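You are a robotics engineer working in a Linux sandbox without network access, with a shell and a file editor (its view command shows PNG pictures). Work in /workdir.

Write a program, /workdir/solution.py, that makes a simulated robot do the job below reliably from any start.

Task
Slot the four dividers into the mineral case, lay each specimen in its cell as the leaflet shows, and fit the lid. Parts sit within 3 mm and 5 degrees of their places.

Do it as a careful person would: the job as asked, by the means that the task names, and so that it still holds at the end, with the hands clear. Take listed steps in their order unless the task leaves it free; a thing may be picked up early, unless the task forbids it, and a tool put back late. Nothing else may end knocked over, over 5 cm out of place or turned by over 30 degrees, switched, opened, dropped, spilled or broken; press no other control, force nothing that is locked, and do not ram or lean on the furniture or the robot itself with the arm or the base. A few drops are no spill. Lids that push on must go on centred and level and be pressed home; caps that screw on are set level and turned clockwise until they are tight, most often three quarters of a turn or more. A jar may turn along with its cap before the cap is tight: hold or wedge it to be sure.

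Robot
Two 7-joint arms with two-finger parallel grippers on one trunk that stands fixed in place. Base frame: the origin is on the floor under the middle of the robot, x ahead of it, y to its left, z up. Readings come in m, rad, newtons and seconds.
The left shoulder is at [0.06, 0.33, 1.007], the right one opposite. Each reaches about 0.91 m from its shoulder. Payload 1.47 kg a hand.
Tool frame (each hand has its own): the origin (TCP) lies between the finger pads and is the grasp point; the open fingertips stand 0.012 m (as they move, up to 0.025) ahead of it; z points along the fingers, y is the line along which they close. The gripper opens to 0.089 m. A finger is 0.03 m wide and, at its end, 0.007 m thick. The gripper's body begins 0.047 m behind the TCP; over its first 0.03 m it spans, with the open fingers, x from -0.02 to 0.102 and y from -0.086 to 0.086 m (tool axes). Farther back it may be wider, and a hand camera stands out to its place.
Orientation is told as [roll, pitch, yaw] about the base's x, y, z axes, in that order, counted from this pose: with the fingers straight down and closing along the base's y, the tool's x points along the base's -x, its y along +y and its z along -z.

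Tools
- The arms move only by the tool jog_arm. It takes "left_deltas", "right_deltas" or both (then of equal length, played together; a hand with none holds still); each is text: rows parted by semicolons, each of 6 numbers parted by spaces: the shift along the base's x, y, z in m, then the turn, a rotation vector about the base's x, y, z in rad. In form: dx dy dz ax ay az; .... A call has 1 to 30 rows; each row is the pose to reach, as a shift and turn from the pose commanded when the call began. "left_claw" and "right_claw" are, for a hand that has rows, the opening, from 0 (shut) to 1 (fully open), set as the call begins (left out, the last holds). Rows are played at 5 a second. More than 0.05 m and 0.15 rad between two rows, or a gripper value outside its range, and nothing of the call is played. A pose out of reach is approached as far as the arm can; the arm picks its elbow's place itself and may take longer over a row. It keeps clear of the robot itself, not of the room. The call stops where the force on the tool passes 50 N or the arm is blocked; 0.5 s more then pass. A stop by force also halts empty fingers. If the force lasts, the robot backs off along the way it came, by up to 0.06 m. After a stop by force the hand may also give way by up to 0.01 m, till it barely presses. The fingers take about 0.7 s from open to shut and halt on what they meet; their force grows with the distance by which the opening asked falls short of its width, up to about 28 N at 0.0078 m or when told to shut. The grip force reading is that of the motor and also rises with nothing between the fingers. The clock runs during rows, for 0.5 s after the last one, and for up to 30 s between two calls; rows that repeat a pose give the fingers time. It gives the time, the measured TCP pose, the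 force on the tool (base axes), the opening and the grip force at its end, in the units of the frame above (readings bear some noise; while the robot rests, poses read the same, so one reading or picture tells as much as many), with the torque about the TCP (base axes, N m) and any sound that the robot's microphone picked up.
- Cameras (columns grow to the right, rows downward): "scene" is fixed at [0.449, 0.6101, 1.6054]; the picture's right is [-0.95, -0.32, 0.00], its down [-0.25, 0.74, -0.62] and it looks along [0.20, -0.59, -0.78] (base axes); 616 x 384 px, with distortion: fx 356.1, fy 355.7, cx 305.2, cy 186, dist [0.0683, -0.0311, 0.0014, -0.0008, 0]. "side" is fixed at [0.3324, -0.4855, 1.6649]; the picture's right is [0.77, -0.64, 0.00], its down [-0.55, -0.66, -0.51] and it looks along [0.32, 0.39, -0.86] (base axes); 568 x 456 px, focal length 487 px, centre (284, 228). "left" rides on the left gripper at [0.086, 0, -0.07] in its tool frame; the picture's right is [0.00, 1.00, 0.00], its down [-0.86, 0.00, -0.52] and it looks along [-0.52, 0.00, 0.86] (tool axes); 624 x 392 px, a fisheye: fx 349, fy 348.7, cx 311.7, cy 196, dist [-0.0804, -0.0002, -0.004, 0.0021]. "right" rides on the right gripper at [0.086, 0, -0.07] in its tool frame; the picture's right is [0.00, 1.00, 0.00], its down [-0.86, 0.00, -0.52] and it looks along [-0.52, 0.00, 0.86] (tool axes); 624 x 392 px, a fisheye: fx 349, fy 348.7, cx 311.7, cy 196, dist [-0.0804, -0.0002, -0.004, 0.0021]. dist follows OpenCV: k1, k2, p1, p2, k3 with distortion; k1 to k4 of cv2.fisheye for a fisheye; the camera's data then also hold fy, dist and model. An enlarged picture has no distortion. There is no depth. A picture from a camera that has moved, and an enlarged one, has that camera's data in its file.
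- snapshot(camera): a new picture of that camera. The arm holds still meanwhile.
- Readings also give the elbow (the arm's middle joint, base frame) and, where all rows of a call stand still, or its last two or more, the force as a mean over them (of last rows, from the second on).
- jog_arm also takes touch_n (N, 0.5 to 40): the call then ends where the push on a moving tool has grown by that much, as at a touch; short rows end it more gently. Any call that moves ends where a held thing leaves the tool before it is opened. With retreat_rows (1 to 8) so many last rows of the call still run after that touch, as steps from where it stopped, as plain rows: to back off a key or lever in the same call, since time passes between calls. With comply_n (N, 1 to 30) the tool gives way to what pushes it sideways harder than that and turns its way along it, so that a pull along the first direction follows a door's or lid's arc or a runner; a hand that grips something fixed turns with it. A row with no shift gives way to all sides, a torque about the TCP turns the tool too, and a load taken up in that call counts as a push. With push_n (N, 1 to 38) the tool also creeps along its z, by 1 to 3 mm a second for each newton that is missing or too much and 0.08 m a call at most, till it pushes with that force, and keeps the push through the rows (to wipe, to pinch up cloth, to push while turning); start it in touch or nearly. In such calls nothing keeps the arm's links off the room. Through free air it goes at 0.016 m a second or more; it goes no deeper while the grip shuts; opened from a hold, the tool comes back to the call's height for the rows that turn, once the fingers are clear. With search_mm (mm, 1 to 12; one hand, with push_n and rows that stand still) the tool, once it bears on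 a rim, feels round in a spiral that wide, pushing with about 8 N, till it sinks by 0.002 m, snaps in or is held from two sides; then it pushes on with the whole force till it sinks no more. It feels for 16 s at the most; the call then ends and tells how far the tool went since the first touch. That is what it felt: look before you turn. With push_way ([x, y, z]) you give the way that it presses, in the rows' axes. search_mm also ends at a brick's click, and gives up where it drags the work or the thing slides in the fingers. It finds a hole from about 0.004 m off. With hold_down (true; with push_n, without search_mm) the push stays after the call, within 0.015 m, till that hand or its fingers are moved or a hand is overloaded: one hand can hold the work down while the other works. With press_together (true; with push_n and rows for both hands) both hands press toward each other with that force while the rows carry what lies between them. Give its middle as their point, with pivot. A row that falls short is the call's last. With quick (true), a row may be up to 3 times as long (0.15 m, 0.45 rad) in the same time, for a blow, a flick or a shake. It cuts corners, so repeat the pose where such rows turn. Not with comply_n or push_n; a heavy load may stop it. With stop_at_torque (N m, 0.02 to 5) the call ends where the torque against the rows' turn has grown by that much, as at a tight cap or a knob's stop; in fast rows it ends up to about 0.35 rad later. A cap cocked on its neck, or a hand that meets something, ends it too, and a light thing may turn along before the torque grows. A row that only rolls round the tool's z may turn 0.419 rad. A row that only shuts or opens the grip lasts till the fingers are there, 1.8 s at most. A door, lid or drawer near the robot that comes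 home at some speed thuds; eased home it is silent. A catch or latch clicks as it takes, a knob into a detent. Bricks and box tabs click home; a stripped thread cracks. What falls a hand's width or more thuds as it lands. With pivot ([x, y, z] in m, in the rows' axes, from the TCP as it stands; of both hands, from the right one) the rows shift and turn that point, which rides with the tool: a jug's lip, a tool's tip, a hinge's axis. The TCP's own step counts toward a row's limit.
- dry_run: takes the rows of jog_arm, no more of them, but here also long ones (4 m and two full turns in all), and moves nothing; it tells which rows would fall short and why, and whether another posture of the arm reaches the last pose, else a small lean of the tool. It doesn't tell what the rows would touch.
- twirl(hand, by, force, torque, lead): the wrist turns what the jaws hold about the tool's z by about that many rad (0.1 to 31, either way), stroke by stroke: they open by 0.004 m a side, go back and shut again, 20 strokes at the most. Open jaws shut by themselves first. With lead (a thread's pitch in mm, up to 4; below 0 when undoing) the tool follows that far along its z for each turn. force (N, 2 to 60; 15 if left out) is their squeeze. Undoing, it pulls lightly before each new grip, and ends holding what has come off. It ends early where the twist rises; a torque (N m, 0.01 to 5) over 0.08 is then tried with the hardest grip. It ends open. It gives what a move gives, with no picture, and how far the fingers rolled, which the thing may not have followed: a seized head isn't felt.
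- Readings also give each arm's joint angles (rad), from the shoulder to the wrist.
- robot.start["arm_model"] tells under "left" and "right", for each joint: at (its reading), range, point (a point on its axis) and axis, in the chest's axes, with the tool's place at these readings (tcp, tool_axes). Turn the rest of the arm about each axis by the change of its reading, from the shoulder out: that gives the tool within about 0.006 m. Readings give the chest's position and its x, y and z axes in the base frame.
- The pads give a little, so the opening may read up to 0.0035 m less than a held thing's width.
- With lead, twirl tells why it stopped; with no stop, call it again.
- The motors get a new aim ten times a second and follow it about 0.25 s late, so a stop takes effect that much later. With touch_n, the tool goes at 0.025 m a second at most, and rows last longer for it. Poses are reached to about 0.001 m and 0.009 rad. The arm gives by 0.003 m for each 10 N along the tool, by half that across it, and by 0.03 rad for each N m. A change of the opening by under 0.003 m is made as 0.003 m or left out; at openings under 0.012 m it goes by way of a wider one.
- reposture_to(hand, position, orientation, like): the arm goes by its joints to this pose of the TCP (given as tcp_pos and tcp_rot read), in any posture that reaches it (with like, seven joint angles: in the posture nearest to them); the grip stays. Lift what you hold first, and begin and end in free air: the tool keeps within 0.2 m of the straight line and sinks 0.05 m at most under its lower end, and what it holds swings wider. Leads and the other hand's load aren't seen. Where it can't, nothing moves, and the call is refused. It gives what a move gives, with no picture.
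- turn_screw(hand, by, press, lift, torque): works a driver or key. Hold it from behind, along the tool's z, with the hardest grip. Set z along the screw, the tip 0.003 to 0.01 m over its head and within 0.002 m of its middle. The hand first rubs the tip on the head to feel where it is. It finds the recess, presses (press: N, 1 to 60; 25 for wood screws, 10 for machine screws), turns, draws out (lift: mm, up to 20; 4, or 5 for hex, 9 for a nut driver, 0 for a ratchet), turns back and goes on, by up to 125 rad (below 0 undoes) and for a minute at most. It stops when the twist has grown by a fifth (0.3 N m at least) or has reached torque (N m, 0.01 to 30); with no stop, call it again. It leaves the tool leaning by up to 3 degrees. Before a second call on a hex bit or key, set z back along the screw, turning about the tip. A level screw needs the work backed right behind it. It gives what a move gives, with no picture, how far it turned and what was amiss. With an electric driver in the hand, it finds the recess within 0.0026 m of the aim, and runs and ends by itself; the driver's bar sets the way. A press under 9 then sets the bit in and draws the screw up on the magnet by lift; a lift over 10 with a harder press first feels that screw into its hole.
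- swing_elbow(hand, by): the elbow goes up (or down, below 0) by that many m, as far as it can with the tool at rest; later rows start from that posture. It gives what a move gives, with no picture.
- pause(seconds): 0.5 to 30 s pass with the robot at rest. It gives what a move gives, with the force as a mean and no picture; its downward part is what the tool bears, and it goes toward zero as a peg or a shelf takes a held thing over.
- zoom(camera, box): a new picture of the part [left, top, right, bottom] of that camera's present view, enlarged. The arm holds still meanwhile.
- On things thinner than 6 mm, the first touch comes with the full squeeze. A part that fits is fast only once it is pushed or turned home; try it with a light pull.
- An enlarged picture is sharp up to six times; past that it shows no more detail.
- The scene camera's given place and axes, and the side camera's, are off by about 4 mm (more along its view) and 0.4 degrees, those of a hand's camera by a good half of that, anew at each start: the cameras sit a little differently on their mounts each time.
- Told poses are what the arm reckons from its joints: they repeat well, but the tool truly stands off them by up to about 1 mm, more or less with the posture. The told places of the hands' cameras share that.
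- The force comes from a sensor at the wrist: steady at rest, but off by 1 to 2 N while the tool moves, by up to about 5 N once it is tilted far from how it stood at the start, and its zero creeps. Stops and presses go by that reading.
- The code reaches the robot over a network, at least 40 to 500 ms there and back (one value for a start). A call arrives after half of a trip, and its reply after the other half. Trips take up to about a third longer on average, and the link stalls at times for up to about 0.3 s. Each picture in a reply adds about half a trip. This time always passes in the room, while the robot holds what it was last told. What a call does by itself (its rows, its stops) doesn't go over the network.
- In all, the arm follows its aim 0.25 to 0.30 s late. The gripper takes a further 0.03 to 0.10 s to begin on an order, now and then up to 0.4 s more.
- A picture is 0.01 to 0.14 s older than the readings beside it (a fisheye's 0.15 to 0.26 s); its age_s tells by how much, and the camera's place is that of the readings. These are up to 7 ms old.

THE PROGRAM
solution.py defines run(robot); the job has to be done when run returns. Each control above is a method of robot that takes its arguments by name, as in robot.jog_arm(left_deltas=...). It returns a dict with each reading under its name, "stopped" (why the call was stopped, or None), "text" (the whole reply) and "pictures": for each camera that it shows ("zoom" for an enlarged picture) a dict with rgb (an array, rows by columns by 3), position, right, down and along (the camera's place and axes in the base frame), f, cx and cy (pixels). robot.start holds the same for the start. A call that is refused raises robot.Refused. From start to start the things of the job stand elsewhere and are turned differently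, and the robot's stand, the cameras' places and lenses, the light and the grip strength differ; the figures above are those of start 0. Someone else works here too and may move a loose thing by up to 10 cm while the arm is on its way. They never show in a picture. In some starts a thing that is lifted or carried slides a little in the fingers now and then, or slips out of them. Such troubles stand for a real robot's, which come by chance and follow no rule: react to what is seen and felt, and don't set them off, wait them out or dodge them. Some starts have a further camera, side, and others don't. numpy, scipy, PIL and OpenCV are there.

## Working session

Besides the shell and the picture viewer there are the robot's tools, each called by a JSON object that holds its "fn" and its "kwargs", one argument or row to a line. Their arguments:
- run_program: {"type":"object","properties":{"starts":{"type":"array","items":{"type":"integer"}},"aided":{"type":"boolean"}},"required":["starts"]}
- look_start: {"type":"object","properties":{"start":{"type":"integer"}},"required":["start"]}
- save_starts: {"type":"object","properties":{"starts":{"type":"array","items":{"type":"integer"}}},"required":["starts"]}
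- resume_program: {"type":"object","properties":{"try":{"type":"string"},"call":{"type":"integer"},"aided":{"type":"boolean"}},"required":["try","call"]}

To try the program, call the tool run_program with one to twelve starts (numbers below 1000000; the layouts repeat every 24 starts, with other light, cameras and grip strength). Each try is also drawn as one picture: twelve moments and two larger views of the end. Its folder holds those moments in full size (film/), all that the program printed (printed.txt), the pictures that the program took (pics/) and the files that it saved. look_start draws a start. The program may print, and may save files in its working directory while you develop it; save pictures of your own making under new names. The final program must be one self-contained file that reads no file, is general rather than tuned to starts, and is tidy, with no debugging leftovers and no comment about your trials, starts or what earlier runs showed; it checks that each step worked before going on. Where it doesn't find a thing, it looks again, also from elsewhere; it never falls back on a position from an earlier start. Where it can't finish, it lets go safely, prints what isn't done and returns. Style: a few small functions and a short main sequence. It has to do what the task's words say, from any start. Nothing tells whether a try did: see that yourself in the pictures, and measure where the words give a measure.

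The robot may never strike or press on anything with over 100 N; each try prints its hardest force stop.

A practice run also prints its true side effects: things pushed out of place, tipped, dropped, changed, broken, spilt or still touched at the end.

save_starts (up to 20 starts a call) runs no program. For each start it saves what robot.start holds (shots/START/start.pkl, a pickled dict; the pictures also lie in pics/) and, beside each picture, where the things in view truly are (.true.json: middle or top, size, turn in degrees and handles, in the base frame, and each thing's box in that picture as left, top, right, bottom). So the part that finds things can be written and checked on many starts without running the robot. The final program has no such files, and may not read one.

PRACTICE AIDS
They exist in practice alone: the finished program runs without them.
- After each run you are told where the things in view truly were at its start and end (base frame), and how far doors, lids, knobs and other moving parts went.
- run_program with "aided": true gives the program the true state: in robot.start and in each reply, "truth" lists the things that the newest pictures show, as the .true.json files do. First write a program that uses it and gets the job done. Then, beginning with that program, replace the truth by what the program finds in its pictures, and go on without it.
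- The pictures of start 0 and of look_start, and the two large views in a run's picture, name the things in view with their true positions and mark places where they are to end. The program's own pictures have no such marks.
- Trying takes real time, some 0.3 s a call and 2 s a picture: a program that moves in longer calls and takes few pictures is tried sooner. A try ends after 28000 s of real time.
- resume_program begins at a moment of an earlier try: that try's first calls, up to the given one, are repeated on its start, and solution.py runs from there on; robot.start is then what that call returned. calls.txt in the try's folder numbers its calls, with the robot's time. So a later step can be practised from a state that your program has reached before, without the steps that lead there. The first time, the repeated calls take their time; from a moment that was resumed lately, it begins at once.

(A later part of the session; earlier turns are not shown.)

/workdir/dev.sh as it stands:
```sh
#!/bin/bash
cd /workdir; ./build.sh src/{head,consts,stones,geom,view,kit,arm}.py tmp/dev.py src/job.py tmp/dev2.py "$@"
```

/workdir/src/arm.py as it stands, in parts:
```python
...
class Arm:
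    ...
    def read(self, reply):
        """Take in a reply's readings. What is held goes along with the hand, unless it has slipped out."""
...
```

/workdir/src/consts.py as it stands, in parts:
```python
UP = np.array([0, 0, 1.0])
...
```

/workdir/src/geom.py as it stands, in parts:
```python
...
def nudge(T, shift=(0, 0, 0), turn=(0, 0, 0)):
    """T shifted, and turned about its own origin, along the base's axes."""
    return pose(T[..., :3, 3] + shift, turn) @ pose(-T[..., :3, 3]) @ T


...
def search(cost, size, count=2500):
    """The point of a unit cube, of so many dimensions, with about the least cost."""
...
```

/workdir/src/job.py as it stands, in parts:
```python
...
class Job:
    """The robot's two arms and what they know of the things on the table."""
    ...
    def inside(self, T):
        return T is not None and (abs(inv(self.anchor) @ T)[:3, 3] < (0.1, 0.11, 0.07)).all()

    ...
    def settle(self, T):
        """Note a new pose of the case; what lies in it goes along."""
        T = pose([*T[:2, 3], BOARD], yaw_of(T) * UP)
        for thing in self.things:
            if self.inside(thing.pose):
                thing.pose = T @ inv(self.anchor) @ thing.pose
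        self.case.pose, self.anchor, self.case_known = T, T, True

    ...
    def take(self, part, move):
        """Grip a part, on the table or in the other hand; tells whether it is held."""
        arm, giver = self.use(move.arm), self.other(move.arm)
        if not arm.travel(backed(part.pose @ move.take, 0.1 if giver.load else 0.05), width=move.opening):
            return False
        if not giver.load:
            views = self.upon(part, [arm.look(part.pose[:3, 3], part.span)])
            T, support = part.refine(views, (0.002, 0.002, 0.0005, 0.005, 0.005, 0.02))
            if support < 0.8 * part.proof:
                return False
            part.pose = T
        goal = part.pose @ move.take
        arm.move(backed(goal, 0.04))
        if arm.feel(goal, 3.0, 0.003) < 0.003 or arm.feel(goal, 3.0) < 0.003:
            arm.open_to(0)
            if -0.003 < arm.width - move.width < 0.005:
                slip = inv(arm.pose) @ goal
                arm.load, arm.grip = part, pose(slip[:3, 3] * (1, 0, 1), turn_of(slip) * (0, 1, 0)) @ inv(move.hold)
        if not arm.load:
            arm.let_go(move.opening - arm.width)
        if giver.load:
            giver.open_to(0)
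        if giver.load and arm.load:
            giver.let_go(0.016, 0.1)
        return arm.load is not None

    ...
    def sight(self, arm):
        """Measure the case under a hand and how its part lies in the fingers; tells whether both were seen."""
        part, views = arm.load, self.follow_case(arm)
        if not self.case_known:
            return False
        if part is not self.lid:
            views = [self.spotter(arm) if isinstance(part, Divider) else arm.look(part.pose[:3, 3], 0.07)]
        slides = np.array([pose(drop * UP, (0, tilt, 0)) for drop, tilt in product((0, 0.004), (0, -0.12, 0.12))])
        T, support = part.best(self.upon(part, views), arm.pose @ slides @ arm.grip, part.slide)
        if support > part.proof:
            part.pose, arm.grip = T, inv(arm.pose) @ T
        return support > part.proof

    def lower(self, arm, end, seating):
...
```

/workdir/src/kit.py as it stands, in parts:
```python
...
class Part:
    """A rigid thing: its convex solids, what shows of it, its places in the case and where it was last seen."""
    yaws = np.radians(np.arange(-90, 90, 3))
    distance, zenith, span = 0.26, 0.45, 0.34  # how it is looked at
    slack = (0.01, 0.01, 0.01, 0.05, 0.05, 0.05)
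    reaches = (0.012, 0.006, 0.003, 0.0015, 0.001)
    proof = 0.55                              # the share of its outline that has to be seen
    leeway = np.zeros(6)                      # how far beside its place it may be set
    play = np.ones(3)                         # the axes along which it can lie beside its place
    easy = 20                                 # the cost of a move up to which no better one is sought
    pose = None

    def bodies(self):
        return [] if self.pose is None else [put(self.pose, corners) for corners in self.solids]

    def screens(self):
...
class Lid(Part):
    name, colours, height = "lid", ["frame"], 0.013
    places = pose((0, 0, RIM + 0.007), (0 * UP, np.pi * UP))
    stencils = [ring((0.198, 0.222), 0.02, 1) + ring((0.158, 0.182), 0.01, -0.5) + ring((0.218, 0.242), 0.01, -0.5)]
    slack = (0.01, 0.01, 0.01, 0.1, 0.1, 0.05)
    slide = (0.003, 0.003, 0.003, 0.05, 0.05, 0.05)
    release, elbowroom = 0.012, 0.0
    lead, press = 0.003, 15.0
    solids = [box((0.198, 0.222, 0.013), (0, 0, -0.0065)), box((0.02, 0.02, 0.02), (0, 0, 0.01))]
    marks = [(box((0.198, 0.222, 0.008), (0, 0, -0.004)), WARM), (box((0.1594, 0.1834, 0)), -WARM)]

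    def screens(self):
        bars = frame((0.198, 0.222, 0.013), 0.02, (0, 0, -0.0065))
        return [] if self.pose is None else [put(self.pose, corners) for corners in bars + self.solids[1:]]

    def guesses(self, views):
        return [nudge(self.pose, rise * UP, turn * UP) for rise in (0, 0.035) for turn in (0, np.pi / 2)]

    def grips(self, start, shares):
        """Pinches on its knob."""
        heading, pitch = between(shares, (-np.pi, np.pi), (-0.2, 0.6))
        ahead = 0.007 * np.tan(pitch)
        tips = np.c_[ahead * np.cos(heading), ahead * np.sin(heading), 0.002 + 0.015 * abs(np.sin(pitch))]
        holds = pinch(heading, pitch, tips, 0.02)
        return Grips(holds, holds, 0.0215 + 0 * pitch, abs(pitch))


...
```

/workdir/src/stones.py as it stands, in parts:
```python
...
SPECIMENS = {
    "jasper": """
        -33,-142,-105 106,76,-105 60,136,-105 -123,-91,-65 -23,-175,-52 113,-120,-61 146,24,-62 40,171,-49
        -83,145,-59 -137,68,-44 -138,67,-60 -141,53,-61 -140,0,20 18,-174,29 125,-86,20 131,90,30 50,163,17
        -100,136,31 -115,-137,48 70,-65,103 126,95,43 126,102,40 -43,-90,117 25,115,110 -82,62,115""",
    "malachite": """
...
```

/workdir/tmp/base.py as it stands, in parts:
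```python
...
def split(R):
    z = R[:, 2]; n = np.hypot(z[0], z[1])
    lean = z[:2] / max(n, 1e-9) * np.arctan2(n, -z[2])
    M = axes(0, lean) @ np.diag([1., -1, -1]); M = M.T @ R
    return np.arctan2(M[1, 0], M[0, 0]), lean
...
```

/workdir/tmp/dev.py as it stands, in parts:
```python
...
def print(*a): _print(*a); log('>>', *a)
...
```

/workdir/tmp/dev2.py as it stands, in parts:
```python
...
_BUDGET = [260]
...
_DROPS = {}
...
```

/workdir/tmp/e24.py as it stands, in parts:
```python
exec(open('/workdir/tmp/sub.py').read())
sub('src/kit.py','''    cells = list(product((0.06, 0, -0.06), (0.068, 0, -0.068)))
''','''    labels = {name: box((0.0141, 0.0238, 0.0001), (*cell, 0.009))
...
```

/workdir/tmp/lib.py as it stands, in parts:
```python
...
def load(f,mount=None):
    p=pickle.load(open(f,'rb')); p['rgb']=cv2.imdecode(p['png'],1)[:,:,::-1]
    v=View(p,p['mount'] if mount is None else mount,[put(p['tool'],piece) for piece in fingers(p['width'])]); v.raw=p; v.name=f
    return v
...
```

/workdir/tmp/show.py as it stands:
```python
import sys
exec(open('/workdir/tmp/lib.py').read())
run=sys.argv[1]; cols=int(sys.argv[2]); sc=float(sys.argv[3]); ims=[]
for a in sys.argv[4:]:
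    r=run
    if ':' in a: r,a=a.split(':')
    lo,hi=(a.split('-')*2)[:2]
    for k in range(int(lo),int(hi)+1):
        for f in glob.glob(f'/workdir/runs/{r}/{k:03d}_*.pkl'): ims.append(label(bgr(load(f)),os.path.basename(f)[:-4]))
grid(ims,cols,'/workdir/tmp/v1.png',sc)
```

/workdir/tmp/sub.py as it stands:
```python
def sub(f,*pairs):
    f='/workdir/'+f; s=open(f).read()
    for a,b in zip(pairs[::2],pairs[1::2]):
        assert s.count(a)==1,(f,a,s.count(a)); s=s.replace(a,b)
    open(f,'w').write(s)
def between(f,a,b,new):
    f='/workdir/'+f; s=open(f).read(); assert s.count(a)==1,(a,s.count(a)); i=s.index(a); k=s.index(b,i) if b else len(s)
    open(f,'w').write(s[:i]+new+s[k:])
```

```bash
cd /workdir && for r in 12 13 14 15 17 18 19 20; do echo "== $r"; grep -h '^CARRY\|^ROUTE\|SIGHT lost\|^TAKE.*False' runs/022_start$r/log.txt | grep -B1 -A3 'REST\|lost\|False' | grep -v "^--" | cut -c1-130 | grep ROUTE; grep -B1 'SIGHT lid' runs/022_start$r/log.txt | grep best | cut -c1-150; done; grep -h "^   c" runs/022_*/log.txt | grep -o '\[["'"'"'].*' | sed 's/[0-9.]\+/N/g' | sort | uniq -c | sort -rn | head
```

```text
== 12
  best lid [672.  -92.5 815.9] yaw -0.6 tilt 0.7 support 0.67 d [-3.1  3.1 -0.4] [-0.  -0.7 -1.4] (0s)
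== 13
ROUTE sodalite right REST [ 0.557 -0.108  0.758] cost 0.2 w 32.3+23.9 take [-0.82  0.   -0.01] hold [-0.87 -0.   -0.02] (9s)
ROUTE sodalite left seat cost 2.2 w 33.6+22.6 take [-0.61 -0.01  0.11] hold [-0.6  -0.02  0.1 ] (4s)
ROUTE rhodonite right REST [ 0.557 -0.108  0.758] cost 0.3 w 30.4+20.6 take [ 1.44 -0.01  0.  ] hold [ 1.69 -0.01  0.  ] (14s)
ROUTE rhodonite right seat cost 3.4 w 34.2+19.7 take [-0.59  0.02  0.16] hold [-0.59  0.03  0.16] (5s)
  best lid [671.5  56.5 815.8] yaw 0.6 tilt 0.3 support 0.62 d [-1.2  0.5  0.4] [-0.1 -0.1  0.1] (0s)
== 14
ROUTE jasper right REST [0.555 0.206 0.759] cost 1.0 w 33.7+18.1 take [-0.33 -0.12  0.13] hold [ 2.36 -0.08  0.23] (7s)
ROUTE jasper left seat cost 3.4 w 33.8+12.6 take [-0.5   0.19  0.01] hold [-0.5   0.19  0.01] (3s)
ROUTE malachite right REST [0.555 0.206 0.759] cost 0.7 w 28.8+21.5 take [ 0.95 -0.1  -0.17] hold [-1.5  -0.04  0.19] (9s)
ROUTE malachite right seat cost 4.9 w 35.0+10.3 take [ 0.65  0.15 -0.01] hold [ 0.65  0.14 -0.01] (11s)
ROUTE sodalite right REST [0.555 0.206 0.759] cost 2.9 w 33.5+18.4 take [-2.09  0.19  0.48] hold [ 2.48  0.44 -0.26] (6s)
ROUTE sodalite left seat cost 2.2 w 33.8+23.1 take [-0.53  0.03  0.08] hold [-0.55  0.02  0.07] (4s)
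  best lid [677.1 -44.7 816. ] yaw 0.6 tilt 0.2 support 0.66 d [ 0.  -0.   0.5] [ 0.  -0.  -0.4] (0s)
== 15
  best lid [ 674.2 -150.5  817.2] yaw 0.4 tilt 0.2 support 0.69 d [ 0.7 -2.2  1.5] [ 0.2 -0.2 -0.3] (0s)
== 17
ROUTE jasper right REST [ 0.694 -0.115  0.758] cost 0.4 w 33.9+24.0 take [1.93 0.01 0.18] hold [ 2.33  0.1  -0.2 ] (6s)
ROUTE jasper right seat cost 5.2 w 33.2+18.6 take [0.46 0.4  0.17] hold [0.46 0.39 0.18] (12s)
ROUTE malachite left seat cost 4.7 w 34.9+8.4 take [ 1.1   0.13 -0.04] hold [ 0.63  0.09 -0.09] (12s)
ROUTE malachite right REST [ 0.554 -0.115  0.758] cost 0.4 w 34.7+21.2 take [ 1.09 -0.02 -0.06] hold [ 0.44 -0.05 -0.04] (12s)
ROUTE malachite left seat cost 4.4 w 35.0+24.0 take [ 0.61  0.11 -0.07] hold [ 0.61  0.1  -0.07] (13s)
ROUTE sodalite right REST [ 0.554 -0.115  0.758] cost 0.4 w 34.0+23.9 take [-2.4  -0.02  0.04] hold [2.63 0.03 0.03] (9s)
ROUTE sodalite left seat cost 2.6 w 33.8+11.2 take [-0.57  0.04  0.06] hold [-0.58  0.03  0.06] (4s)
ROUTE obsidian right REST [ 0.554 -0.115  0.758] cost 1.1 w 37.7+18.0 take [1.32 0.11 0.4 ] hold [2.79 0.05 0.11] (9s)
ROUTE obsidian right seat cost 2.9 w 34.8+14.5 take [ 0.58  0.   -0.01] hold [ 0.58  0.02 -0.02] (6s)
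  best lid [674.3  55.  815.7] yaw -0.2 tilt 0.4 support 0.68 d [ 1.  -1.6 -0.1] [0.  0.5 0.1] (0s)
== 18
ROUTE jasper right REST [ 0.695 -0.164  0.759] cost 1.6 w 34.9+20.6 take [-1.36 -0.03  0.44] hold [-2.27 -0.07 -0.16] (6s)
ROUTE jasper right REST [0.555 0.256 0.759] cost 0.5 w 33.2+20.9 take [1.32 0.05 0.27] hold [0.39 0.24 0.12] (9s)
ROUTE jasper left seat cost 2.5 w 33.9+17.2 take [-0.59  0.11 -0.01] hold [-0.59  0.1   0.  ] (3s)
ROUTE amethyst right REST [ 0.555 -0.164  0.759] cost 6.6 w 36.3+3.0 take [-0.59 -0.03  0.07] hold [-0.45 -0.05  0.06] (17s)
ROUTE amethyst right REST [ 0.555 -0.164  0.759] cost 5.1 w 32.1+3.3 take [ 0.74  0.02 -0.  ] hold [ 0.89  0.01 -0.  ] (16s)
ROUTE amethyst right seat cost 4.0 w 35.9+24.0 take [-0.66  0.01  0.08] hold [-0.66  0.    0.08] (17s)
  best lid [674.9   5.7 816.2] yaw 0.3 tilt 0.1 support 0.68 d [-1.1  0.   0.3] [0.2 0.1 0.4] (0s)
== 19
ROUTE jasper right REST [0.557 0.259 0.759] cost 0.5 w 33.1+22.7 take [0.66 0.17 0.2 ] hold [0.37 0.21 0.15] (8s)
ROUTE jasper left seat cost 2.6 w 32.8+17.6 take [-2.58  0.09 -0.01] hold [-2.57  0.09 -0.01] (3s)
ROUTE obsidian right REST [ 0.553 -0.161  0.759] cost 0.3 w 36.4+23.9 take [-0.02 -0.07 -0.04] hold [-0.41 -0.08 -0.02] (15s)
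ROUTE obsidian right seat cost 2.9 w 34.7+21.6 take [ 0.59 -0.   -0.01] hold [ 0.6   0.   -0.02] (6s)
  best lid [673.3   4.6 816.6] yaw 1.1 tilt 0.2 support 0.71 d [-0.  -0.2  0.6] [ 0.2 -0.1  0. ] (0s)
== 20
ROUTE jasper right REST [ 0.554 -0.11   0.759] cost 0.3 w 33.9+24.0 take [ 0.3  -0.05 -0.02] hold [-0.8  -0.02  0.02] (8s)
ROUTE jasper left seat cost 2.6 w 33.9+15.6 take [-0.63  0.06 -0.01] hold [-0.63  0.05 -0.01] (3s)
ROUTE malachite right REST [ 0.554 -0.11   0.759] cost 0.7 w 35.0+24.0 take [-2.22  0.06  0.26] hold [0.54 0.13 0.11] (7s)
ROUTE malachite left seat cost 4.7 w 34.8+13.7 take [ 0.59  0.13 -0.12] hold [ 0.6   0.12 -0.12] (14s)
ROUTE sodalite right REST [ 0.554 -0.11   0.759] cost 0.2 w 32.4+24.0 take [ 2.2   0.03 -0.06] hold [ 2.22  0.03 -0.07] (9s)
ROUTE sodalite left seat cost 3.0 w 33.9+14.6 take [-0.55  0.12  0.01] hold [-0.55  0.12  0.01] (4s)
  best lid [672.1  53.9 816.6] yaw -179.6 tilt 0.5 support 0.49 d [-0.4 -0.9  1.3] [-0.1 -0.3  0. ] (0s)
  best lid [672.3  54.9 816.5] yaw -179.4 tilt 0.6 support 0.51 d [-0.6  0.2  0.7] [-0.1 -0.5  0.3] (0s)
  best lid [672.1  54.7 816.6] yaw -179.7 tilt 0.3 support 0.51 d [-0.3 -0.1  0.7] [-0.4 -0.1  0.1] (0s)
  best lid [671.9  54.1 816.7] yaw -179.3 tilt 0.3 support 0.49 d [-0.3 -0.3  0.9] [-0.3 -0.3  0.5] (0s)
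  best lid [672.3  54.  817. ] yaw -179.7 tilt 0.4 support 0.50 d [-0.2 -0.6  0.8] [-0.3 -0.3  0.3] (0s)
  best lid [672.8  54.4 815.7] yaw 0.3 tilt 0.7 support 0.68 d [-0.3  0.8  0.1] [0.2 0.5 0.3] (0s)
     95 ["stopped in row N (right hand): the force on the tool changed by as much as was asked; the commanded pose now lies on the row's line, as far along as the tool g"]
     70 ["stopped in row N (left hand): the force on the tool changed by as much as was asked; the commanded pose now lies on the row's line, as far along as the tool go"]
     41 ["stopped in row N (right hand): the force on the tool changed by as much as was asked; the commanded pose now lies on the row's line, as far along as the tool go"]
     39 ["stopped in row N (left hand): the force on the tool changed by as much as was asked; the commanded pose now lies on the row's line, as far along as the tool got"]
```

```bash
cd /workdir && grep -c "left the tool" runs/*/log.txt | grep -v ":0"; python3 tmp/show.py 022_start20 4 0.55 250-255 $(grep -B3 'SIGHT lid True' runs/022_start20/log.txt | grep -o 'look [0-9]*' | cut -c6-) $(ls runs/022_start20/*meas_lid.pkl | tail -5 | sed 's/.*\///; s/_.*//')
```

```text
runs/012_start1/log.txt:1
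runs/014_start3/log.txt:3
runs/017_start4/log.txt:1
runs/017_start5/log.txt:1
runs/017_start6/log.txt:2
runs/019_start6/log.txt:1
runs/021_start3/log.txt:1
```

View /workdir/tmp/v1.png

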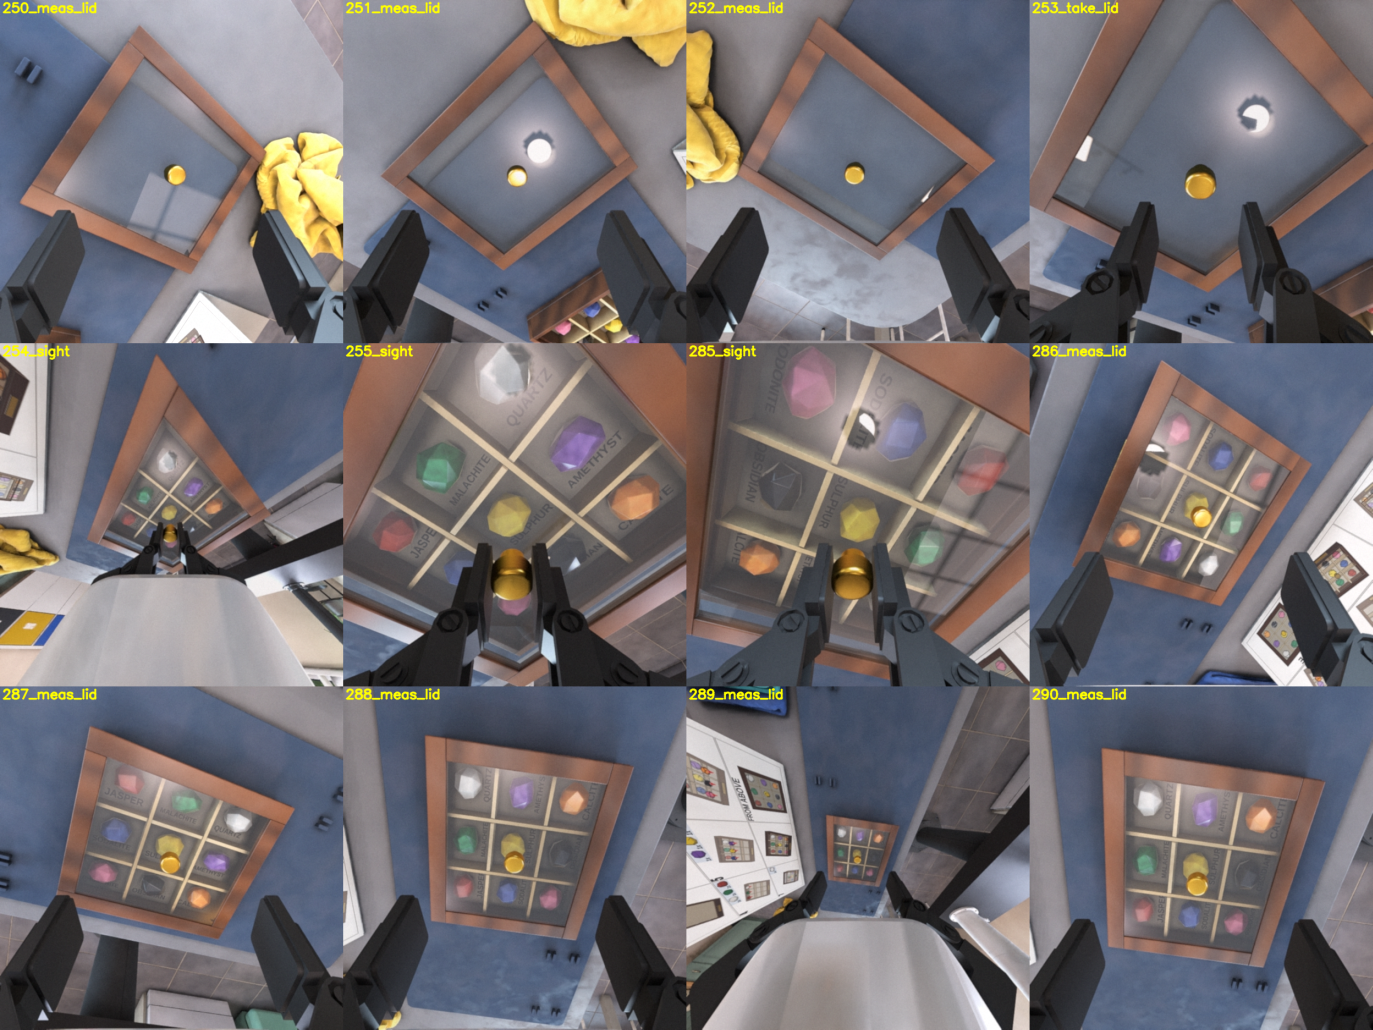

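```bash
cd /workdir && cat > tmp/mv.py <<'E'
import re,sys,numpy as np
for run in sys.argv[1:]:
    log=open(f'/workdir/runs/{run}/log.txt').read()
    sv={m[1].strip():np.array(m[2].split(),float) for m in re.finditer(r'([a-z ]+) \[([^\]]*)\]',re.search('SURVEY (.*)',log)[1])}
    out=[]
    for n,p in sv.items():
        m=re.search(r'MEASURE %s True \[([^\]]*)\]'%n,log)
        if m:
            d=np.linalg.norm(np.array(m[1].split(),float)[:2]-p*1e3)
            if d>9: out.append('%s %.0f'%(n,d))
    c=[np.array(m[1].split(),float)[:2] for m in re.finditer(r'refine case \[([^\]]*)\]',log)]
    print(run,out,'case range',np.ptp(c,axis=0).round(1))
E
python3 tmp/mv.py 022_start{12,13,14,15,17,18,19,20} 021_start{1,3,7,8} 017_start{2,4,5,6}; grep -h -B3 "left the tool" runs/021_start3/log.txt runs/017_start[456]/log.txt | cut -c1-380
```

```text
022_start12 [] case range [3.1 2. ]
022_start13 ['amethyst 11', 'rhodonite 11'] case range [4.3 1.9]
022_start14 [] case range [3.8 1.8]
022_start15 [] case range [3.6 5.8]
022_start17 [] case range [2.5 3.7]
022_start18 [] case range [3.9 1.4]
022_start19 [] case range [4.1 3.2]
022_start20 [] case range [3.7 3.1]
021_start1 [] case range [2.8 1.5]
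021_start3 ['obsidian 320'] case range [2.2 1.9]
021_start7 [] case range [1.6 1.3]
021_start8 ['jasper 9'] case range [3.8 1.7]
017_start2 [] case range [4.2 3.8]
017_start4 [] case range [0.4 0.7]
017_start5 [] case range [1.6 1.8]
017_start6 [] case range [5.7 3.5]
   c94 t321 l 2 [0.5896 0.1749 0.7783] [-1.57 -0.01 -0.18] err [-0.1 -0.4  0.2] [ 4. -2.  0.] F [-0.2, 0.3, 0.4] w 0.004 20.7 q [ 0.5  0.5 -0.3  1.9  0.5  0.7 -1.7]   
TAKE near long divider True width 4.0 (4.0) (0s)
  aim off [ 0.  0. -0.] gap 3.1 (0s)
   c95 t323 l 13 [ 0.6454 -0.0909  0.8334] [-1.57  0.   -0.18] err [-51.4 249.6   0.5] [ 1.  9. -4.] F [-0.5, 0.4, 0.6] w 0.0 18.3 q [ 0.5  0.5 -0.3  1.9  0.4  0.8 -1.6]  SHORT ['stopped in row 4 (left hand): the held thing left the tool; the commanded pose is now the measured one']
--
   c88 t279 l 2 [0.5892 0.3244 0.7778] [-1.57 -0.01 -0.16] err [ 0.3 -0.1  0.2] [ 2. -0. -1.] F [1.2, 0.2, -0.1] w 0.004 25.7 q [-0.6  0.6  0.6  2.  -0.2  0.7 -1.5]   
TAKE near long divider True width 4.0 (4.0) (0s)
  aim off [ 0.  0. -0.] gap 3.4 (0s)
   c89 t280 l 78 [0.6451 0.0518 0.8334] [ 1.57 -0.    0.16] err [-55.5 272.4   0.7] [  -16.     1. -3141.] F [-0.2, 0.6, -0.3] w 0.0 22.7 q [-0.7  0.5  0.7  2.  -0.2  0.8 -1.5]  SHORT ['stopped in row 6 (left hand): the held thing left the tool; the commanded pose is now the measured one']
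--
   c366 t1126 r 2 [ 0.6322 -0.2484  0.7823] [ 2.11 -0.04  0.39] err [-0.1 -0.1  0.2] [-1. -3.  1.] F [-0.2, 0.4, -0.3] w 0.0344 28.0 q [-0.5  0.7  0.6  1.8  0.   0.8 -2.1]   
TAKE malachite True width 34.4 (34.9) (0s)
  aim off [ 0.1 -0.   0. ] gap -0.6 (1s)
   c368 t1136 r 47 [0.7305 0.0528 0.8369] [0.62 0.37 0.07] err [-12.9 -38.8   0.1] [-24.  34. 187.] F [-0.4, 0.2, -0.1] w 0.0 22.6 q [ 0.4  0.9  0.1  1.3 -0.1  0.7 -0.2]  SHORT ['stopped in row 7 (right hand): the held thing left the tool; the commanded pose is now the measured one']
--
   c644 t2024 l 2 [0.7295 0.3249 0.7878] [ 2.16  0.   -0.  ] err [-0.5 -0.1 -0.1] [-1. -1. -1.] F [-0.4, 0.7, 0.0] w 0.0219 26.5 q [-0.2  0.9  0.3  1.2 -0.2  1.   2.3]   
TAKE lid True width 21.9 (20.0) (0s)
  aim off [-0.  0. -0.] gap 10.0 (0s)
   c645 t2026 l 71 [0.6712 0.0557 0.8428] [-0.98 -0.    0.  ] err [ 58.5 268.9   1.1] [   2.   -6. 3141.] F [-0.1, 0.6, -0.1] w 0.0 21.4 q [-0.2  0.8  0.3  1.2 -0.2  1.1  2.3]  SHORT ['stopped in row 5 (left hand): the held thing left the tool; the commanded pose is now the measured one']
--
   c789 t2467 r 2 [ 0.6456 -0.1863  0.7891] [0.68 0.08 0.07] err [ 0.3 -0.1  0.3] [-3. -0. -0.] F [-0.8, 0.6, 0.5] w 0.0219 25.9 q [-0.1  0.6  0.4  1.8 -0.3  0.7 -0.3]   
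TAKE lid True width 21.9 (20.0) (0s)
  aim off [ 0. -0. -0.] gap 10.0 (0s)
   c790 t2470 r 20 [0.6698 0.0547 0.8448] [0.65 0.08 0.06] err [ -21.9 -212.2    0.8] [-4. -2. 32.] F [-1.2, 1.5, 0.1] w 0.0 20.3 q [-0.1  0.6  0.4  1.7 -0.2  0.8 -0.3]  SHORT ['stopped in row 8 (right hand): the held thing left the tool; the commanded pose is now the measured one']
```

```bash
cd /workdir && cat > tmp/e.py <<'E'
exec(open('/workdir/tmp/sub.py').read())
sub('src/job.py','''        if support > part.proof:
            part.pose, arm.grip = T, inv(arm.pose) @ T
        return support > part.proof
''','''        if support > part.glimpse:
            part.pose, arm.grip = T, inv(arm.pose) @ T
        return support > part.glimpse
''','if support < 0.8 * part.proof:','if support < part.glimpse:')
sub('src/kit.py','''    proof = 0.55                              # the share of its outline that has to be seen
''','''    proof, glimpse = 0.55, 0.44               # the share of its outline that has to be seen: from all round, from one side
''','''    lead, press = 0.003, 15.0
''','''    lead, press, glimpse = 0.003, 15.0, 0.38
''')
E
python3 tmp/e.py
cat > tmp/x3.py <<'E'

# ---- injected troubles
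_BUDGET[0] = 420
_SHIFT = {}
_lay2 = Job.lay
def _shifted(self, arm, goal):
    d = _SHIFT.pop(arm.load.name, None) if self.inside(goal) else None
    if d is not None:
        place = inv(self.case.pose) @ goal
        self.settle(nudge(self.case.pose, (*d[:2], 0), d[2] * UP)); goal = self.case.pose @ place
        log('SHIFT case', d)
    return _lay2(self, arm, goal)
Job.lay = _shifted
_carry = Job.carry
def _moved(self, part, move):
    d = _SHIFT.pop('take ' + part.name, None)
    if d is not None:
        part.pose = nudge(part.pose, (*d[:2], 0), d[2] * UP); log('SHIFT', part.name, d)
    return _carry(self, part, move)
Job.carry = _moved
_run = run
def run(robot):
    rng = np.random.default_rng(int(abs(robot.start['left_tcp_pos'][0] + robot.start['pictures']['scene']['position'][0]) * 1e5))
    names = ["far long divider", "near long divider", "left short divider", "right short divider"]; stones = list(SPECIMENS)
    _DROPS[names[rng.integers(4)]] = [rng.uniform(0.05, 1)]
    for k in rng.choice(9, 2, replace=False): _DROPS[stones[k]] = [rng.uniform(0.6, 1)]
    if rng.random() < 0.5: _DROPS['lid'] = [rng.uniform(0.1, 1)]
    def shift():
        a, r = rng.uniform(0, 6.28), rng.uniform(0.01, 0.06)
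        return np.array([0.4 * r * np.cos(a), r * np.sin(a), rng.uniform(-0.15, 0.15)]).round(3)
    every = names + stones + ['lid']
    _SHIFT[every[rng.integers(14)]] = shift()
    _SHIFT['take ' + every[rng.integers(14)]] = shift()
    print('plan', {k: np.round(v, 2).tolist() for k, v in _DROPS.items()}, {k: v.tolist() for k, v in _SHIFT.items()})
    _run(robot)
E
./dev.sh tmp/x3.py
```

```text
(no output)
```

{"fn": "run_program", "kwargs": {
  "starts": [21,22,23,24,25,26,27,40],
  "aided": true
}}

```text
start 21: the program ran to its end; ended at 4307 s after 1348 calls; force stops 0; side effects: none; picture: runs/023_start21/film.png
truly, at the start (base frame, m): mineral case middle [0.674, 0.055, 0.767], turned -90.0 degrees; long divider middle [0.55, 0.32, 0.76], turned -90.0 degrees; short divider middle [0.77, -0.21, 0.76], turned -90.0 degrees; long divider middle [0.59, 0.32, 0.76], turned -90.0 degrees; short divider middle [0.81, -0.21, 0.76], turned -90.0 degrees; jasper specimen middle [0.663, -0.152, 0.759], turned 26.0 degrees; malachite specimen middle [0.564, -0.135, 0.759], turned -63.0 degrees; quartz specimen middle [0.701, -0.209, 0.759], turned -107.0 degrees; sodalite specimen middle [0.701, -0.283, 0.759], turned -113.0 degrees; sulphur specimen middle [0.705, -0.352, 0.751], turned 145.0 degrees; amethyst specimen middle [0.566, -0.194, 0.759], turned -26.0 degrees; rhodonite specimen middle [0.607, -0.345, 0.755], turned 49.0 degrees; obsidian specimen middle [0.719, -0.141, 0.759], turned -84.0 degrees; calcite specimen middle [0.632, -0.21, 0.759], turned -107.0 degrees; glazed case lid middle [0.767, 0.412, 0.763], turned -167.0 degrees; blue craft board middle [0.685, 0.055, 0.748], turned -90.0 degrees
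truly, at the end (base frame, m): mineral case middle [0.53, -0.117, 0.767], turned -80.0 degrees; long divider middle [0.502, -0.122, 0.768], turned -80.0 degrees; short divider middle [0.537, -0.15, 0.779], turned 10.0 degrees; long divider middle [0.561, -0.112, 0.778], turned -80.0 degrees; short divider middle [0.525, -0.083, 0.773], turned -170.0 degrees; jasper specimen middle [0.583, -0.038, 0.767], turned -80.0 degrees; malachite specimen middle [0.593, -0.105, 0.767], turned -80.0 degrees; quartz specimen middle [0.605, -0.173, 0.767], turned -80.0 degrees; sodalite specimen middle [0.523, -0.049, 0.767], turned -81.0 degrees; sulphur specimen middle [0.535, -0.117, 0.767], turned -79.0 degrees; amethyst specimen middle [0.56, -0.184, 0.767], turned -85.0 degrees; rhodonite specimen middle [0.464, -0.059, 0.767], turned -81.0 degrees; obsidian specimen middle [0.475, -0.126, 0.767], turned -80.0 degrees; calcite specimen middle [0.487, -0.193, 0.767], turned -80.0 degrees; glazed case lid middle [0.767, 0.412, 0.763], turned -167.0 degrees
plan {'right short divider': [0.09], 'obsidian': [0.67], 'calcite': [0.72]} {'far long divider': [0.012, 0.046, -0.031], 'take right short divider': [-0.007, 0.053, 0.126]}
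Not in place: amethyst, lid

start 22: the program ran to its end; ended at 3016 s after 979 calls; force stops 0; side effects: none; picture: runs/023_start22/film.png
truly, at the start (base frame, m): mineral case middle [0.674, 0.055, 0.767], turned -90.0 degrees; long divider middle [0.55, 0.32, 0.76], turned -90.0 degrees; short divider middle [0.77, -0.21, 0.76], turned -90.0 degrees; long divider middle [0.59, 0.32, 0.76], turned -90.0 degrees; short divider middle [0.81, -0.21, 0.76], turned -90.0 degrees; jasper specimen middle [0.671, -0.221, 0.759], turned -133.0 degrees; malachite specimen middle [0.558, -0.154, 0.759], turned -138.0 degrees; quartz specimen middle [0.732, -0.194, 0.759], turned 160.0 degrees; sodalite specimen middle [0.762, -0.332, 0.759], turned 9.0 degrees; sulphur specimen middle [0.712, -0.354, 0.751], turned -86.0 degrees; amethyst specimen middle [0.563, -0.282, 0.759], turned -102.0 degrees; rhodonite specimen middle [0.638, -0.35, 0.754], turned -52.0 degrees; obsidian specimen middle [0.701, -0.136, 0.759], turned -66.0 degrees; calcite specimen middle [0.609, -0.218, 0.759], turned 118.0 degrees; glazed case lid middle [0.743, 0.418, 0.764], turned 110.0 degrees; blue craft board middle [0.685, 0.055, 0.748], turned -90.0 degrees
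truly, at the end (base frame, m): mineral case middle [0.659, 0.107, 0.767], turned -80.0 degrees; long divider middle [0.629, 0.102, 0.768], turned -80.0 degrees; short divider middle [0.665, 0.073, 0.768], turned -170.0 degrees; long divider middle [0.689, 0.112, 0.768], turned -80.0 degrees; short divider middle [0.653, 0.14, 0.768], turned -170.0 degrees; jasper specimen middle [0.713, 0.184, 0.767], turned -81.0 degrees; malachite specimen middle [0.723, 0.116, 0.767], turned -81.0 degrees; quartz specimen middle [0.733, 0.047, 0.767], turned -82.0 degrees; sodalite specimen middle [0.654, 0.175, 0.767], turned -81.0 degrees; sulphur specimen middle [0.665, 0.107, 0.767], turned -79.0 degrees; amethyst specimen middle [0.674, 0.041, 0.767], turned -80.0 degrees; rhodonite specimen middle [0.595, 0.099, 0.766], turned 135.0 degrees; obsidian specimen middle [0.697, -0.144, 0.759], turned -53.0 degrees; calcite specimen middle [0.607, -0.218, 0.759], turned 118.0 degrees; glazed case lid middle [0.743, 0.418, 0.764], turned 110.0 degrees
plan {'right short divider': [0.62], 'sulphur': [0.65], 'rhodonite': [0.82]} {'sulphur': [0.015, 0.005, 0.001], 'take calcite': [0.012, 0.029, 0.047]}
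solution.py:668: RuntimeWarning: Mean of empty slice.
  scores = matches.mean(1) + (self.turns[:, 2, 2] > 0.9999)
  ret = um.true_divide(
Not in place: rhodonite, obsidian, calcite, lid

start 23: the program ran to its end; ended at 2058 s after 699 calls; force stops 0; side effects: none; picture: runs/023_start23/film.png
truly, at the start (base frame, m): mineral case middle [0.675, -0.045, 0.767], turned -90.0 degrees; long divider middle [0.55, 0.22, 0.76], turned -90.0 degrees; short divider middle [0.77, -0.31, 0.76], turned -90.0 degrees; long divider middle [0.59, 0.22, 0.76], turned -90.0 degrees; short divider middle [0.81, -0.31, 0.76], turned -90.0 degrees; jasper specimen middle [0.565, -0.391, 0.759], turned 107.0 degrees; malachite specimen middle [0.564, -0.235, 0.759], turned -63.0 degrees; quartz specimen middle [0.714, -0.322, 0.759], turned -64.0 degrees; sodalite specimen middle [0.685, -0.431, 0.759], turned -96.0 degrees; sulphur specimen middle [0.632, -0.235, 0.759], turned -113.0 degrees; amethyst specimen middle [0.587, -0.455, 0.751], turned 129.0 degrees; rhodonite specimen middle [0.563, -0.31, 0.759], turned -104.0 degrees; obsidian specimen middle [0.701, -0.236, 0.759], turned -66.0 degrees; calcite specimen middle [0.649, -0.319, 0.759], turned -103.0 degrees; glazed case lid middle [0.748, 0.291, 0.764], turned 104.0 degrees
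truly, at the end (base frame, m): mineral case middle [0.674, -0.049, 0.767], turned -91.0 degrees; long divider middle [0.704, -0.049, 0.768], turned -91.0 degrees; short divider middle [0.674, -0.014, 0.768], turned 179.0 degrees; long divider middle [0.644, -0.048, 0.768], turned -91.0 degrees; short divider middle [0.689, 0.029, 0.787], turned 120.0 degrees; jasper specimen middle [0.738, 0.02, 0.767], turned -92.0 degrees; malachite specimen middle [0.737, -0.049, 0.767], turned -91.0 degrees; quartz specimen middle [0.736, -0.117, 0.767], turned -91.0 degrees; sodalite specimen middle [0.664, 0.009, 0.767], turned -40.0 degrees; sulphur specimen middle [0.629, -0.236, 0.759], turned -113.0 degrees; amethyst specimen middle [0.587, -0.455, 0.751], turned 129.0 degrees; rhodonite specimen middle [0.56, -0.31, 0.759], turned -104.0 degrees; obsidian specimen middle [0.699, -0.236, 0.759], turned -67.0 degrees; calcite specimen middle [0.647, -0.319, 0.759], turned -103.0 degrees; glazed case lid middle [0.747, 0.29, 0.764], turned 104.0 degrees
plan {'far long divider': [0.52], 'rhodonite': [0.96], 'sodalite': [0.73]} {'quartz': [-0.006, 0.005, 0.025], 'take malachite': [0.0, 0.05, 0.038]}
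Not in place: sodalite, sulphur, amethyst, rhodonite, obsidian, calcite, lid

start 24: the program ran to its end; ended at 2070 s after 646 calls; force stops 0; side effects: none; picture: runs/023_start24/film.png
truly, at the start (base frame, m): mineral case middle [0.674, 0.005, 0.767], turned -90.0 degrees; long divider middle [0.55, 0.27, 0.76], turned -90.0 degrees; short divider middle [0.77, -0.26, 0.76], turned -90.0 degrees; long divider middle [0.59, 0.27, 0.76], turned -90.0 degrees; short divider middle [0.81, -0.26, 0.76], turned -90.0 degrees; jasper specimen middle [0.562, -0.232, 0.759], turned 66.0 degrees; malachite specimen middle [0.667, -0.403, 0.751], turned -151.0 degrees; quartz specimen middle [0.708, -0.272, 0.759], turned 8.0 degrees; sodalite specimen middle [0.785, -0.384, 0.759], turned -11.0 degrees; sulphur specimen middle [0.632, -0.185, 0.759], turned -113.0 degrees; amethyst specimen middle [0.712, -0.344, 0.759], turned 40.0 degrees; rhodonite specimen middle [0.593, -0.393, 0.756], turned 76.0 degrees; obsidian specimen middle [0.699, -0.211, 0.759], turned -88.0 degrees; calcite specimen middle [0.632, -0.26, 0.759], turned -107.0 degrees; glazed case lid middle [0.748, 0.315, 0.764], turned 174.0 degrees; blue craft board middle [0.685, 0.005, 0.748], turned -90.0 degrees
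truly, at the end (base frame, m): mineral case middle [0.603, -0.03, 0.767], turned -84.0 degrees; long divider middle [0.573, -0.119, 0.794], turned -82.0 degrees; short divider middle [0.551, -0.154, 0.788], turned -176.0 degrees; long divider middle [0.573, -0.033, 0.768], turned -84.0 degrees; short divider middle [0.54, -0.088, 0.797], turned -172.0 degrees; jasper specimen middle [0.66, 0.043, 0.767], turned -85.0 degrees; malachite specimen middle [0.561, -0.164, 0.761], turned -80.0 degrees; quartz specimen middle [0.705, -0.273, 0.759], turned 8.0 degrees; sodalite specimen middle [0.782, -0.384, 0.759], turned -11.0 degrees; sulphur specimen middle [0.629, -0.186, 0.759], turned -113.0 degrees; amethyst specimen middle [0.709, -0.345, 0.759], turned 39.0 degrees; rhodonite specimen middle [0.591, -0.393, 0.756], turned 77.0 degrees; obsidian specimen middle [0.696, -0.211, 0.759], turned -88.0 degrees; calcite specimen middle [0.63, -0.26, 0.759], turned -107.0 degrees; glazed case lid middle [0.748, 0.315, 0.764], turned 173.0 degrees
plan {'near long divider': [0.5], 'amethyst': [0.9], 'malachite': [0.69]} {'lid': [-0.012, -0.039, 0.084], 'take far long divider': [0.004, -0.058, -0.02]}
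solution.py:668: RuntimeWarning: Mean of empty slice.
  scores = matches.mean(1) + (self.turns[:, 2, 2] > 0.9999)
  ret = um.true_divide(
Not in place: malachite, quartz, sodalite, sulphur, amethyst, rhodonite, obsidian, calcite, lid

start 25: the program ran to its end; ended at 1949 s after 612 calls; force stops 0; side effects: none; picture: runs/023_start25/film.png
truly, at the start (base frame, m): mineral case middle [0.675, -0.045, 0.767], turned -90.0 degrees; long divider middle [0.55, 0.22, 0.76], turned -90.0 degrees; short divider middle [0.77, -0.31, 0.76], turned -90.0 degrees; long divider middle [0.59, 0.22, 0.76], turned -90.0 degrees; short divider middle [0.81, -0.31, 0.76], turned -90.0 degrees; jasper specimen middle [0.657, -0.43, 0.759], turned -156.0 degrees; malachite specimen middle [0.589, -0.245, 0.759], turned 164.0 degrees; quartz specimen middle [0.73, -0.241, 0.759], turned 160.0 degrees; sodalite specimen middle [0.713, -0.371, 0.759], turned -49.0 degrees; sulphur specimen middle [0.651, -0.237, 0.759], turned -19.0 degrees; amethyst specimen middle [0.595, -0.366, 0.759], turned 63.0 degrees; rhodonite specimen middle [0.563, -0.31, 0.759], turned -104.0 degrees; obsidian specimen middle [0.75, -0.448, 0.755], turned -38.0 degrees; calcite specimen middle [0.721, -0.293, 0.759], turned 6.0 degrees; glazed case lid middle [0.73, 0.225, 0.764], turned -90.0 degrees
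truly, at the end (base frame, m): mineral case middle [0.669, -0.048, 0.767], turned -81.0 degrees; long divider middle [0.639, -0.052, 0.768], turned -81.0 degrees; short divider middle [0.663, -0.014, 0.768], turned 9.0 degrees; long divider middle [0.699, -0.043, 0.768], turned -81.0 degrees; short divider middle [0.568, -0.195, 0.76], turned -161.0 degrees; jasper specimen middle [0.717, 0.032, 0.767], turned -78.0 degrees; malachite specimen middle [0.569, -0.225, 0.759], turned -143.0 degrees; quartz specimen middle [0.729, -0.241, 0.759], turned 160.0 degrees; sodalite specimen middle [0.71, -0.371, 0.759], turned -49.0 degrees; sulphur specimen middle [0.647, -0.237, 0.759], turned -18.0 degrees; amethyst specimen middle [0.592, -0.366, 0.759], turned 63.0 degrees; rhodonite specimen middle [0.56, -0.31, 0.759], turned -104.0 degrees; obsidian specimen middle [0.749, -0.448, 0.755], turned -33.0 degrees; calcite specimen middle [0.718, -0.294, 0.759], turned 5.0 degrees; glazed case lid middle [0.729, 0.225, 0.764], turned -90.0 degrees
plan {'left short divider': [0.44], 'malachite': [0.68], 'amethyst': [0.71]} {'quartz': [0.017, 0.03, 0.138], 'take sulphur': [-0.01, 0.046, -0.126]}
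Not in place: malachite, quartz, sodalite, sulphur, amethyst, rhodonite, obsidian, calcite, lid

start 26: the program ran to its end; ended at 2492 s after 775 calls; force stops 0; side effects: none; picture: runs/023_start26/film.png
truly, at the start (base frame, m): mineral case middle [0.674, 0.055, 0.767], turned -90.0 degrees; long divider middle [0.55, 0.32, 0.76], turned -90.0 degrees; short divider middle [0.77, -0.21, 0.76], turned -90.0 degrees; long divider middle [0.59, 0.32, 0.76], turned -90.0 degrees; short divider middle [0.81, -0.21, 0.76], turned -90.0 degrees; jasper specimen middle [0.685, -0.347, 0.754], turned -176.0 degrees; malachite specimen middle [0.564, -0.135, 0.759], turned -63.0 degrees; quartz specimen middle [0.67, -0.203, 0.759], turned 100.0 degrees; sodalite specimen middle [0.779, -0.335, 0.759], turned 164.0 degrees; sulphur specimen middle [0.558, -0.343, 0.756], turned -38.0 degrees; amethyst specimen middle [0.619, -0.205, 0.759], turned -77.0 degrees; rhodonite specimen middle [0.72, -0.285, 0.759], turned 40.0 degrees; obsidian specimen middle [0.701, -0.136, 0.759], turned -66.0 degrees; calcite specimen middle [0.622, -0.351, 0.751], turned 119.0 degrees; glazed case lid middle [0.769, 0.395, 0.763], turned 96.0 degrees; blue craft board middle [0.685, 0.055, 0.748], turned -90.0 degrees
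truly, at the end (base frame, m): mineral case middle [0.612, -0.131, 0.767], turned -86.0 degrees; long divider middle [0.642, -0.129, 0.77], turned -86.0 degrees; short divider middle [0.609, -0.097, 0.769], turned -176.0 degrees; long divider middle [0.582, -0.133, 0.768], turned -86.0 degrees; short divider middle [0.614, -0.165, 0.781], turned -176.0 degrees; jasper specimen middle [0.675, -0.058, 0.767], turned -87.0 degrees; malachite specimen middle [0.681, -0.126, 0.767], turned -84.0 degrees; quartz specimen middle [0.688, -0.194, 0.767], turned -83.0 degrees; sodalite specimen middle [0.611, -0.063, 0.767], turned -87.0 degrees; sulphur specimen middle [0.542, -0.185, 0.771], turned -62.0 degrees; amethyst specimen middle [0.619, -0.264, 0.759], turned -76.0 degrees; rhodonite specimen middle [0.716, -0.286, 0.759], turned 40.0 degrees; obsidian specimen middle [0.693, -0.255, 0.759], turned -9.0 degrees; calcite specimen middle [0.621, -0.352, 0.751], turned 121.0 degrees; glazed case lid middle [0.768, 0.394, 0.763], turned 96.0 degrees
plan {'far long divider': [0.25], 'quartz': [0.77], 'sulphur': [0.7], 'lid': [0.78]} {'near long divider': [-0.023, 0.003, 0.106], 'take rhodonite': [0.009, 0.021, -0.056]}
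solution.py:668: RuntimeWarning: Mean of empty slice.
  scores = matches.mean(1) + (self.turns[:, 2, 2] > 0.9999)
  ret = um.true_divide(
Not in place: sulphur, amethyst, rhodonite, obsidian, calcite, lid

start 27: the program ran to its end; ended at 3027 s after 1022 calls; force stops 0; side effects: none; picture: runs/023_start27/film.png
truly, at the start (base frame, m): mineral case middle [0.675, -0.095, 0.767], turned -90.0 degrees; long divider middle [0.55, 0.17, 0.76], turned -90.0 degrees; short divider middle [0.77, -0.36, 0.76], turned -90.0 degrees; long divider middle [0.59, 0.17, 0.76], turned -90.0 degrees; short divider middle [0.81, -0.36, 0.76], turned -90.0 degrees; jasper specimen middle [0.632, -0.433, 0.759], turned -85.0 degrees; malachite specimen middle [0.564, -0.285, 0.759], turned -63.0 degrees; quartz specimen middle [0.724, -0.497, 0.754], turned -176.0 degrees; sodalite specimen middle [0.7, -0.376, 0.759], turned -31.0 degrees; sulphur specimen middle [0.593, -0.494, 0.755], turned -61.0 degrees; amethyst specimen middle [0.563, -0.432, 0.759], turned -102.0 degrees; rhodonite specimen middle [0.563, -0.36, 0.759], turned -104.0 degrees; obsidian specimen middle [0.643, -0.289, 0.759], turned -102.0 degrees; calcite specimen middle [0.632, -0.36, 0.759], turned -107.0 degrees; glazed case lid middle [0.73, 0.175, 0.764], turned -90.0 degrees; blue craft board middle [0.685, -0.095, 0.748], turned -90.0 degrees
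truly, at the end (base frame, m): mineral case middle [0.675, -0.094, 0.767], turned -90.0 degrees; long divider middle [0.706, -0.094, 0.768], turned -90.0 degrees; short divider middle [0.545, 0.114, 0.765], turned -36.0 degrees; long divider middle [0.542, 0.158, 0.76], turned -127.0 degrees; short divider middle [0.588, 0.17, 0.768], turned -30.0 degrees; jasper specimen middle [0.738, -0.026, 0.767], turned -90.0 degrees; malachite specimen middle [0.738, -0.095, 0.767], turned -89.0 degrees; quartz specimen middle [0.739, -0.162, 0.767], turned -89.0 degrees; sodalite specimen middle [0.677, -0.026, 0.767], turned -89.0 degrees; sulphur specimen middle [0.678, -0.095, 0.767], turned -89.0 degrees; amethyst specimen middle [0.678, -0.162, 0.767], turned -91.0 degrees; rhodonite specimen middle [0.619, -0.028, 0.767], turned -90.0 degrees; obsidian specimen middle [0.617, -0.096, 0.767], turned -87.0 degrees; calcite specimen middle [0.57, -0.261, 0.757], turned -77.0 degrees; glazed case lid middle [0.729, 0.175, 0.764], turned -90.0 degrees
plan {'far long divider': [0.46], 'calcite': [0.61], 'sodalite': [0.88], 'lid': [0.63]} {'malachite': [0.021, -0.021, -0.141], 'take sodalite': [-0.007, -0.055, 0.134]}
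Not in place: calcite, lid

start 40: the program ran to its end; ended at 1875 s after 558 calls; force stops 0; side effects: none; picture: runs/023_start40/film.png
truly, at the start (base frame, m): mineral case middle [0.725, -0.145, 0.767], turned -90.0 degrees; long divider middle [0.6, 0.12, 0.76], turned -90.0 degrees; short divider middle [0.82, -0.41, 0.76], turned -90.0 degrees; long divider middle [0.64, 0.12, 0.76], turned -90.0 degrees; short divider middle [0.86, -0.41, 0.76], turned -90.0 degrees; jasper specimen middle [0.719, -0.558, 0.751], turned -95.0 degrees; malachite specimen middle [0.614, -0.335, 0.759], turned -63.0 degrees; quartz specimen middle [0.631, -0.546, 0.755], turned -13.0 degrees; sodalite specimen middle [0.786, -0.545, 0.755], turned -99.0 degrees; sulphur specimen middle [0.679, -0.357, 0.759], turned 128.0 degrees; amethyst specimen middle [0.624, -0.481, 0.759], turned -75.0 degrees; rhodonite specimen middle [0.613, -0.41, 0.759], turned -104.0 degrees; obsidian specimen middle [0.689, -0.46, 0.759], turned -171.0 degrees; calcite specimen middle [0.748, -0.48, 0.759], turned 37.0 degrees; glazed case lid middle [0.813, 0.195, 0.764], turned 105.0 degrees
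truly, at the end (base frame, m): mineral case middle [0.719, -0.145, 0.767], turned -91.0 degrees; long divider middle [0.75, -0.145, 0.768], turned -91.0 degrees; short divider middle [0.72, -0.178, 0.768], turned -1.0 degrees; long divider middle [0.69, -0.144, 0.768], turned -91.0 degrees; short divider middle [0.72, -0.11, 0.768], turned -1.0 degrees; jasper specimen middle [0.784, -0.077, 0.767], turned -91.0 degrees; malachite specimen middle [0.784, -0.144, 0.767], turned -91.0 degrees; quartz specimen middle [0.784, -0.211, 0.766], turned 116.0 degrees; sodalite specimen middle [0.777, -0.548, 0.755], turned -73.0 degrees; sulphur specimen middle [0.671, -0.357, 0.759], turned 127.0 degrees; amethyst specimen middle [0.614, -0.482, 0.759], turned -76.0 degrees; rhodonite specimen middle [0.605, -0.41, 0.759], turned -104.0 degrees; obsidian specimen middle [0.679, -0.461, 0.759], turned -173.0 degrees; calcite specimen middle [0.74, -0.481, 0.759], turned 37.0 degrees; glazed case lid middle [0.811, 0.194, 0.764], turned 104.0 degrees
plan {'near long divider': [0.35], 'sodalite': [0.98], 'quartz': [0.91]} {'sodalite': [0.021, -0.004, 0.056], 'take left short divider': [0.015, -0.011, -0.038]}
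Not in place: quartz, sodalite, sulphur, amethyst, rhodonite, obsidian, calcite, lid
```

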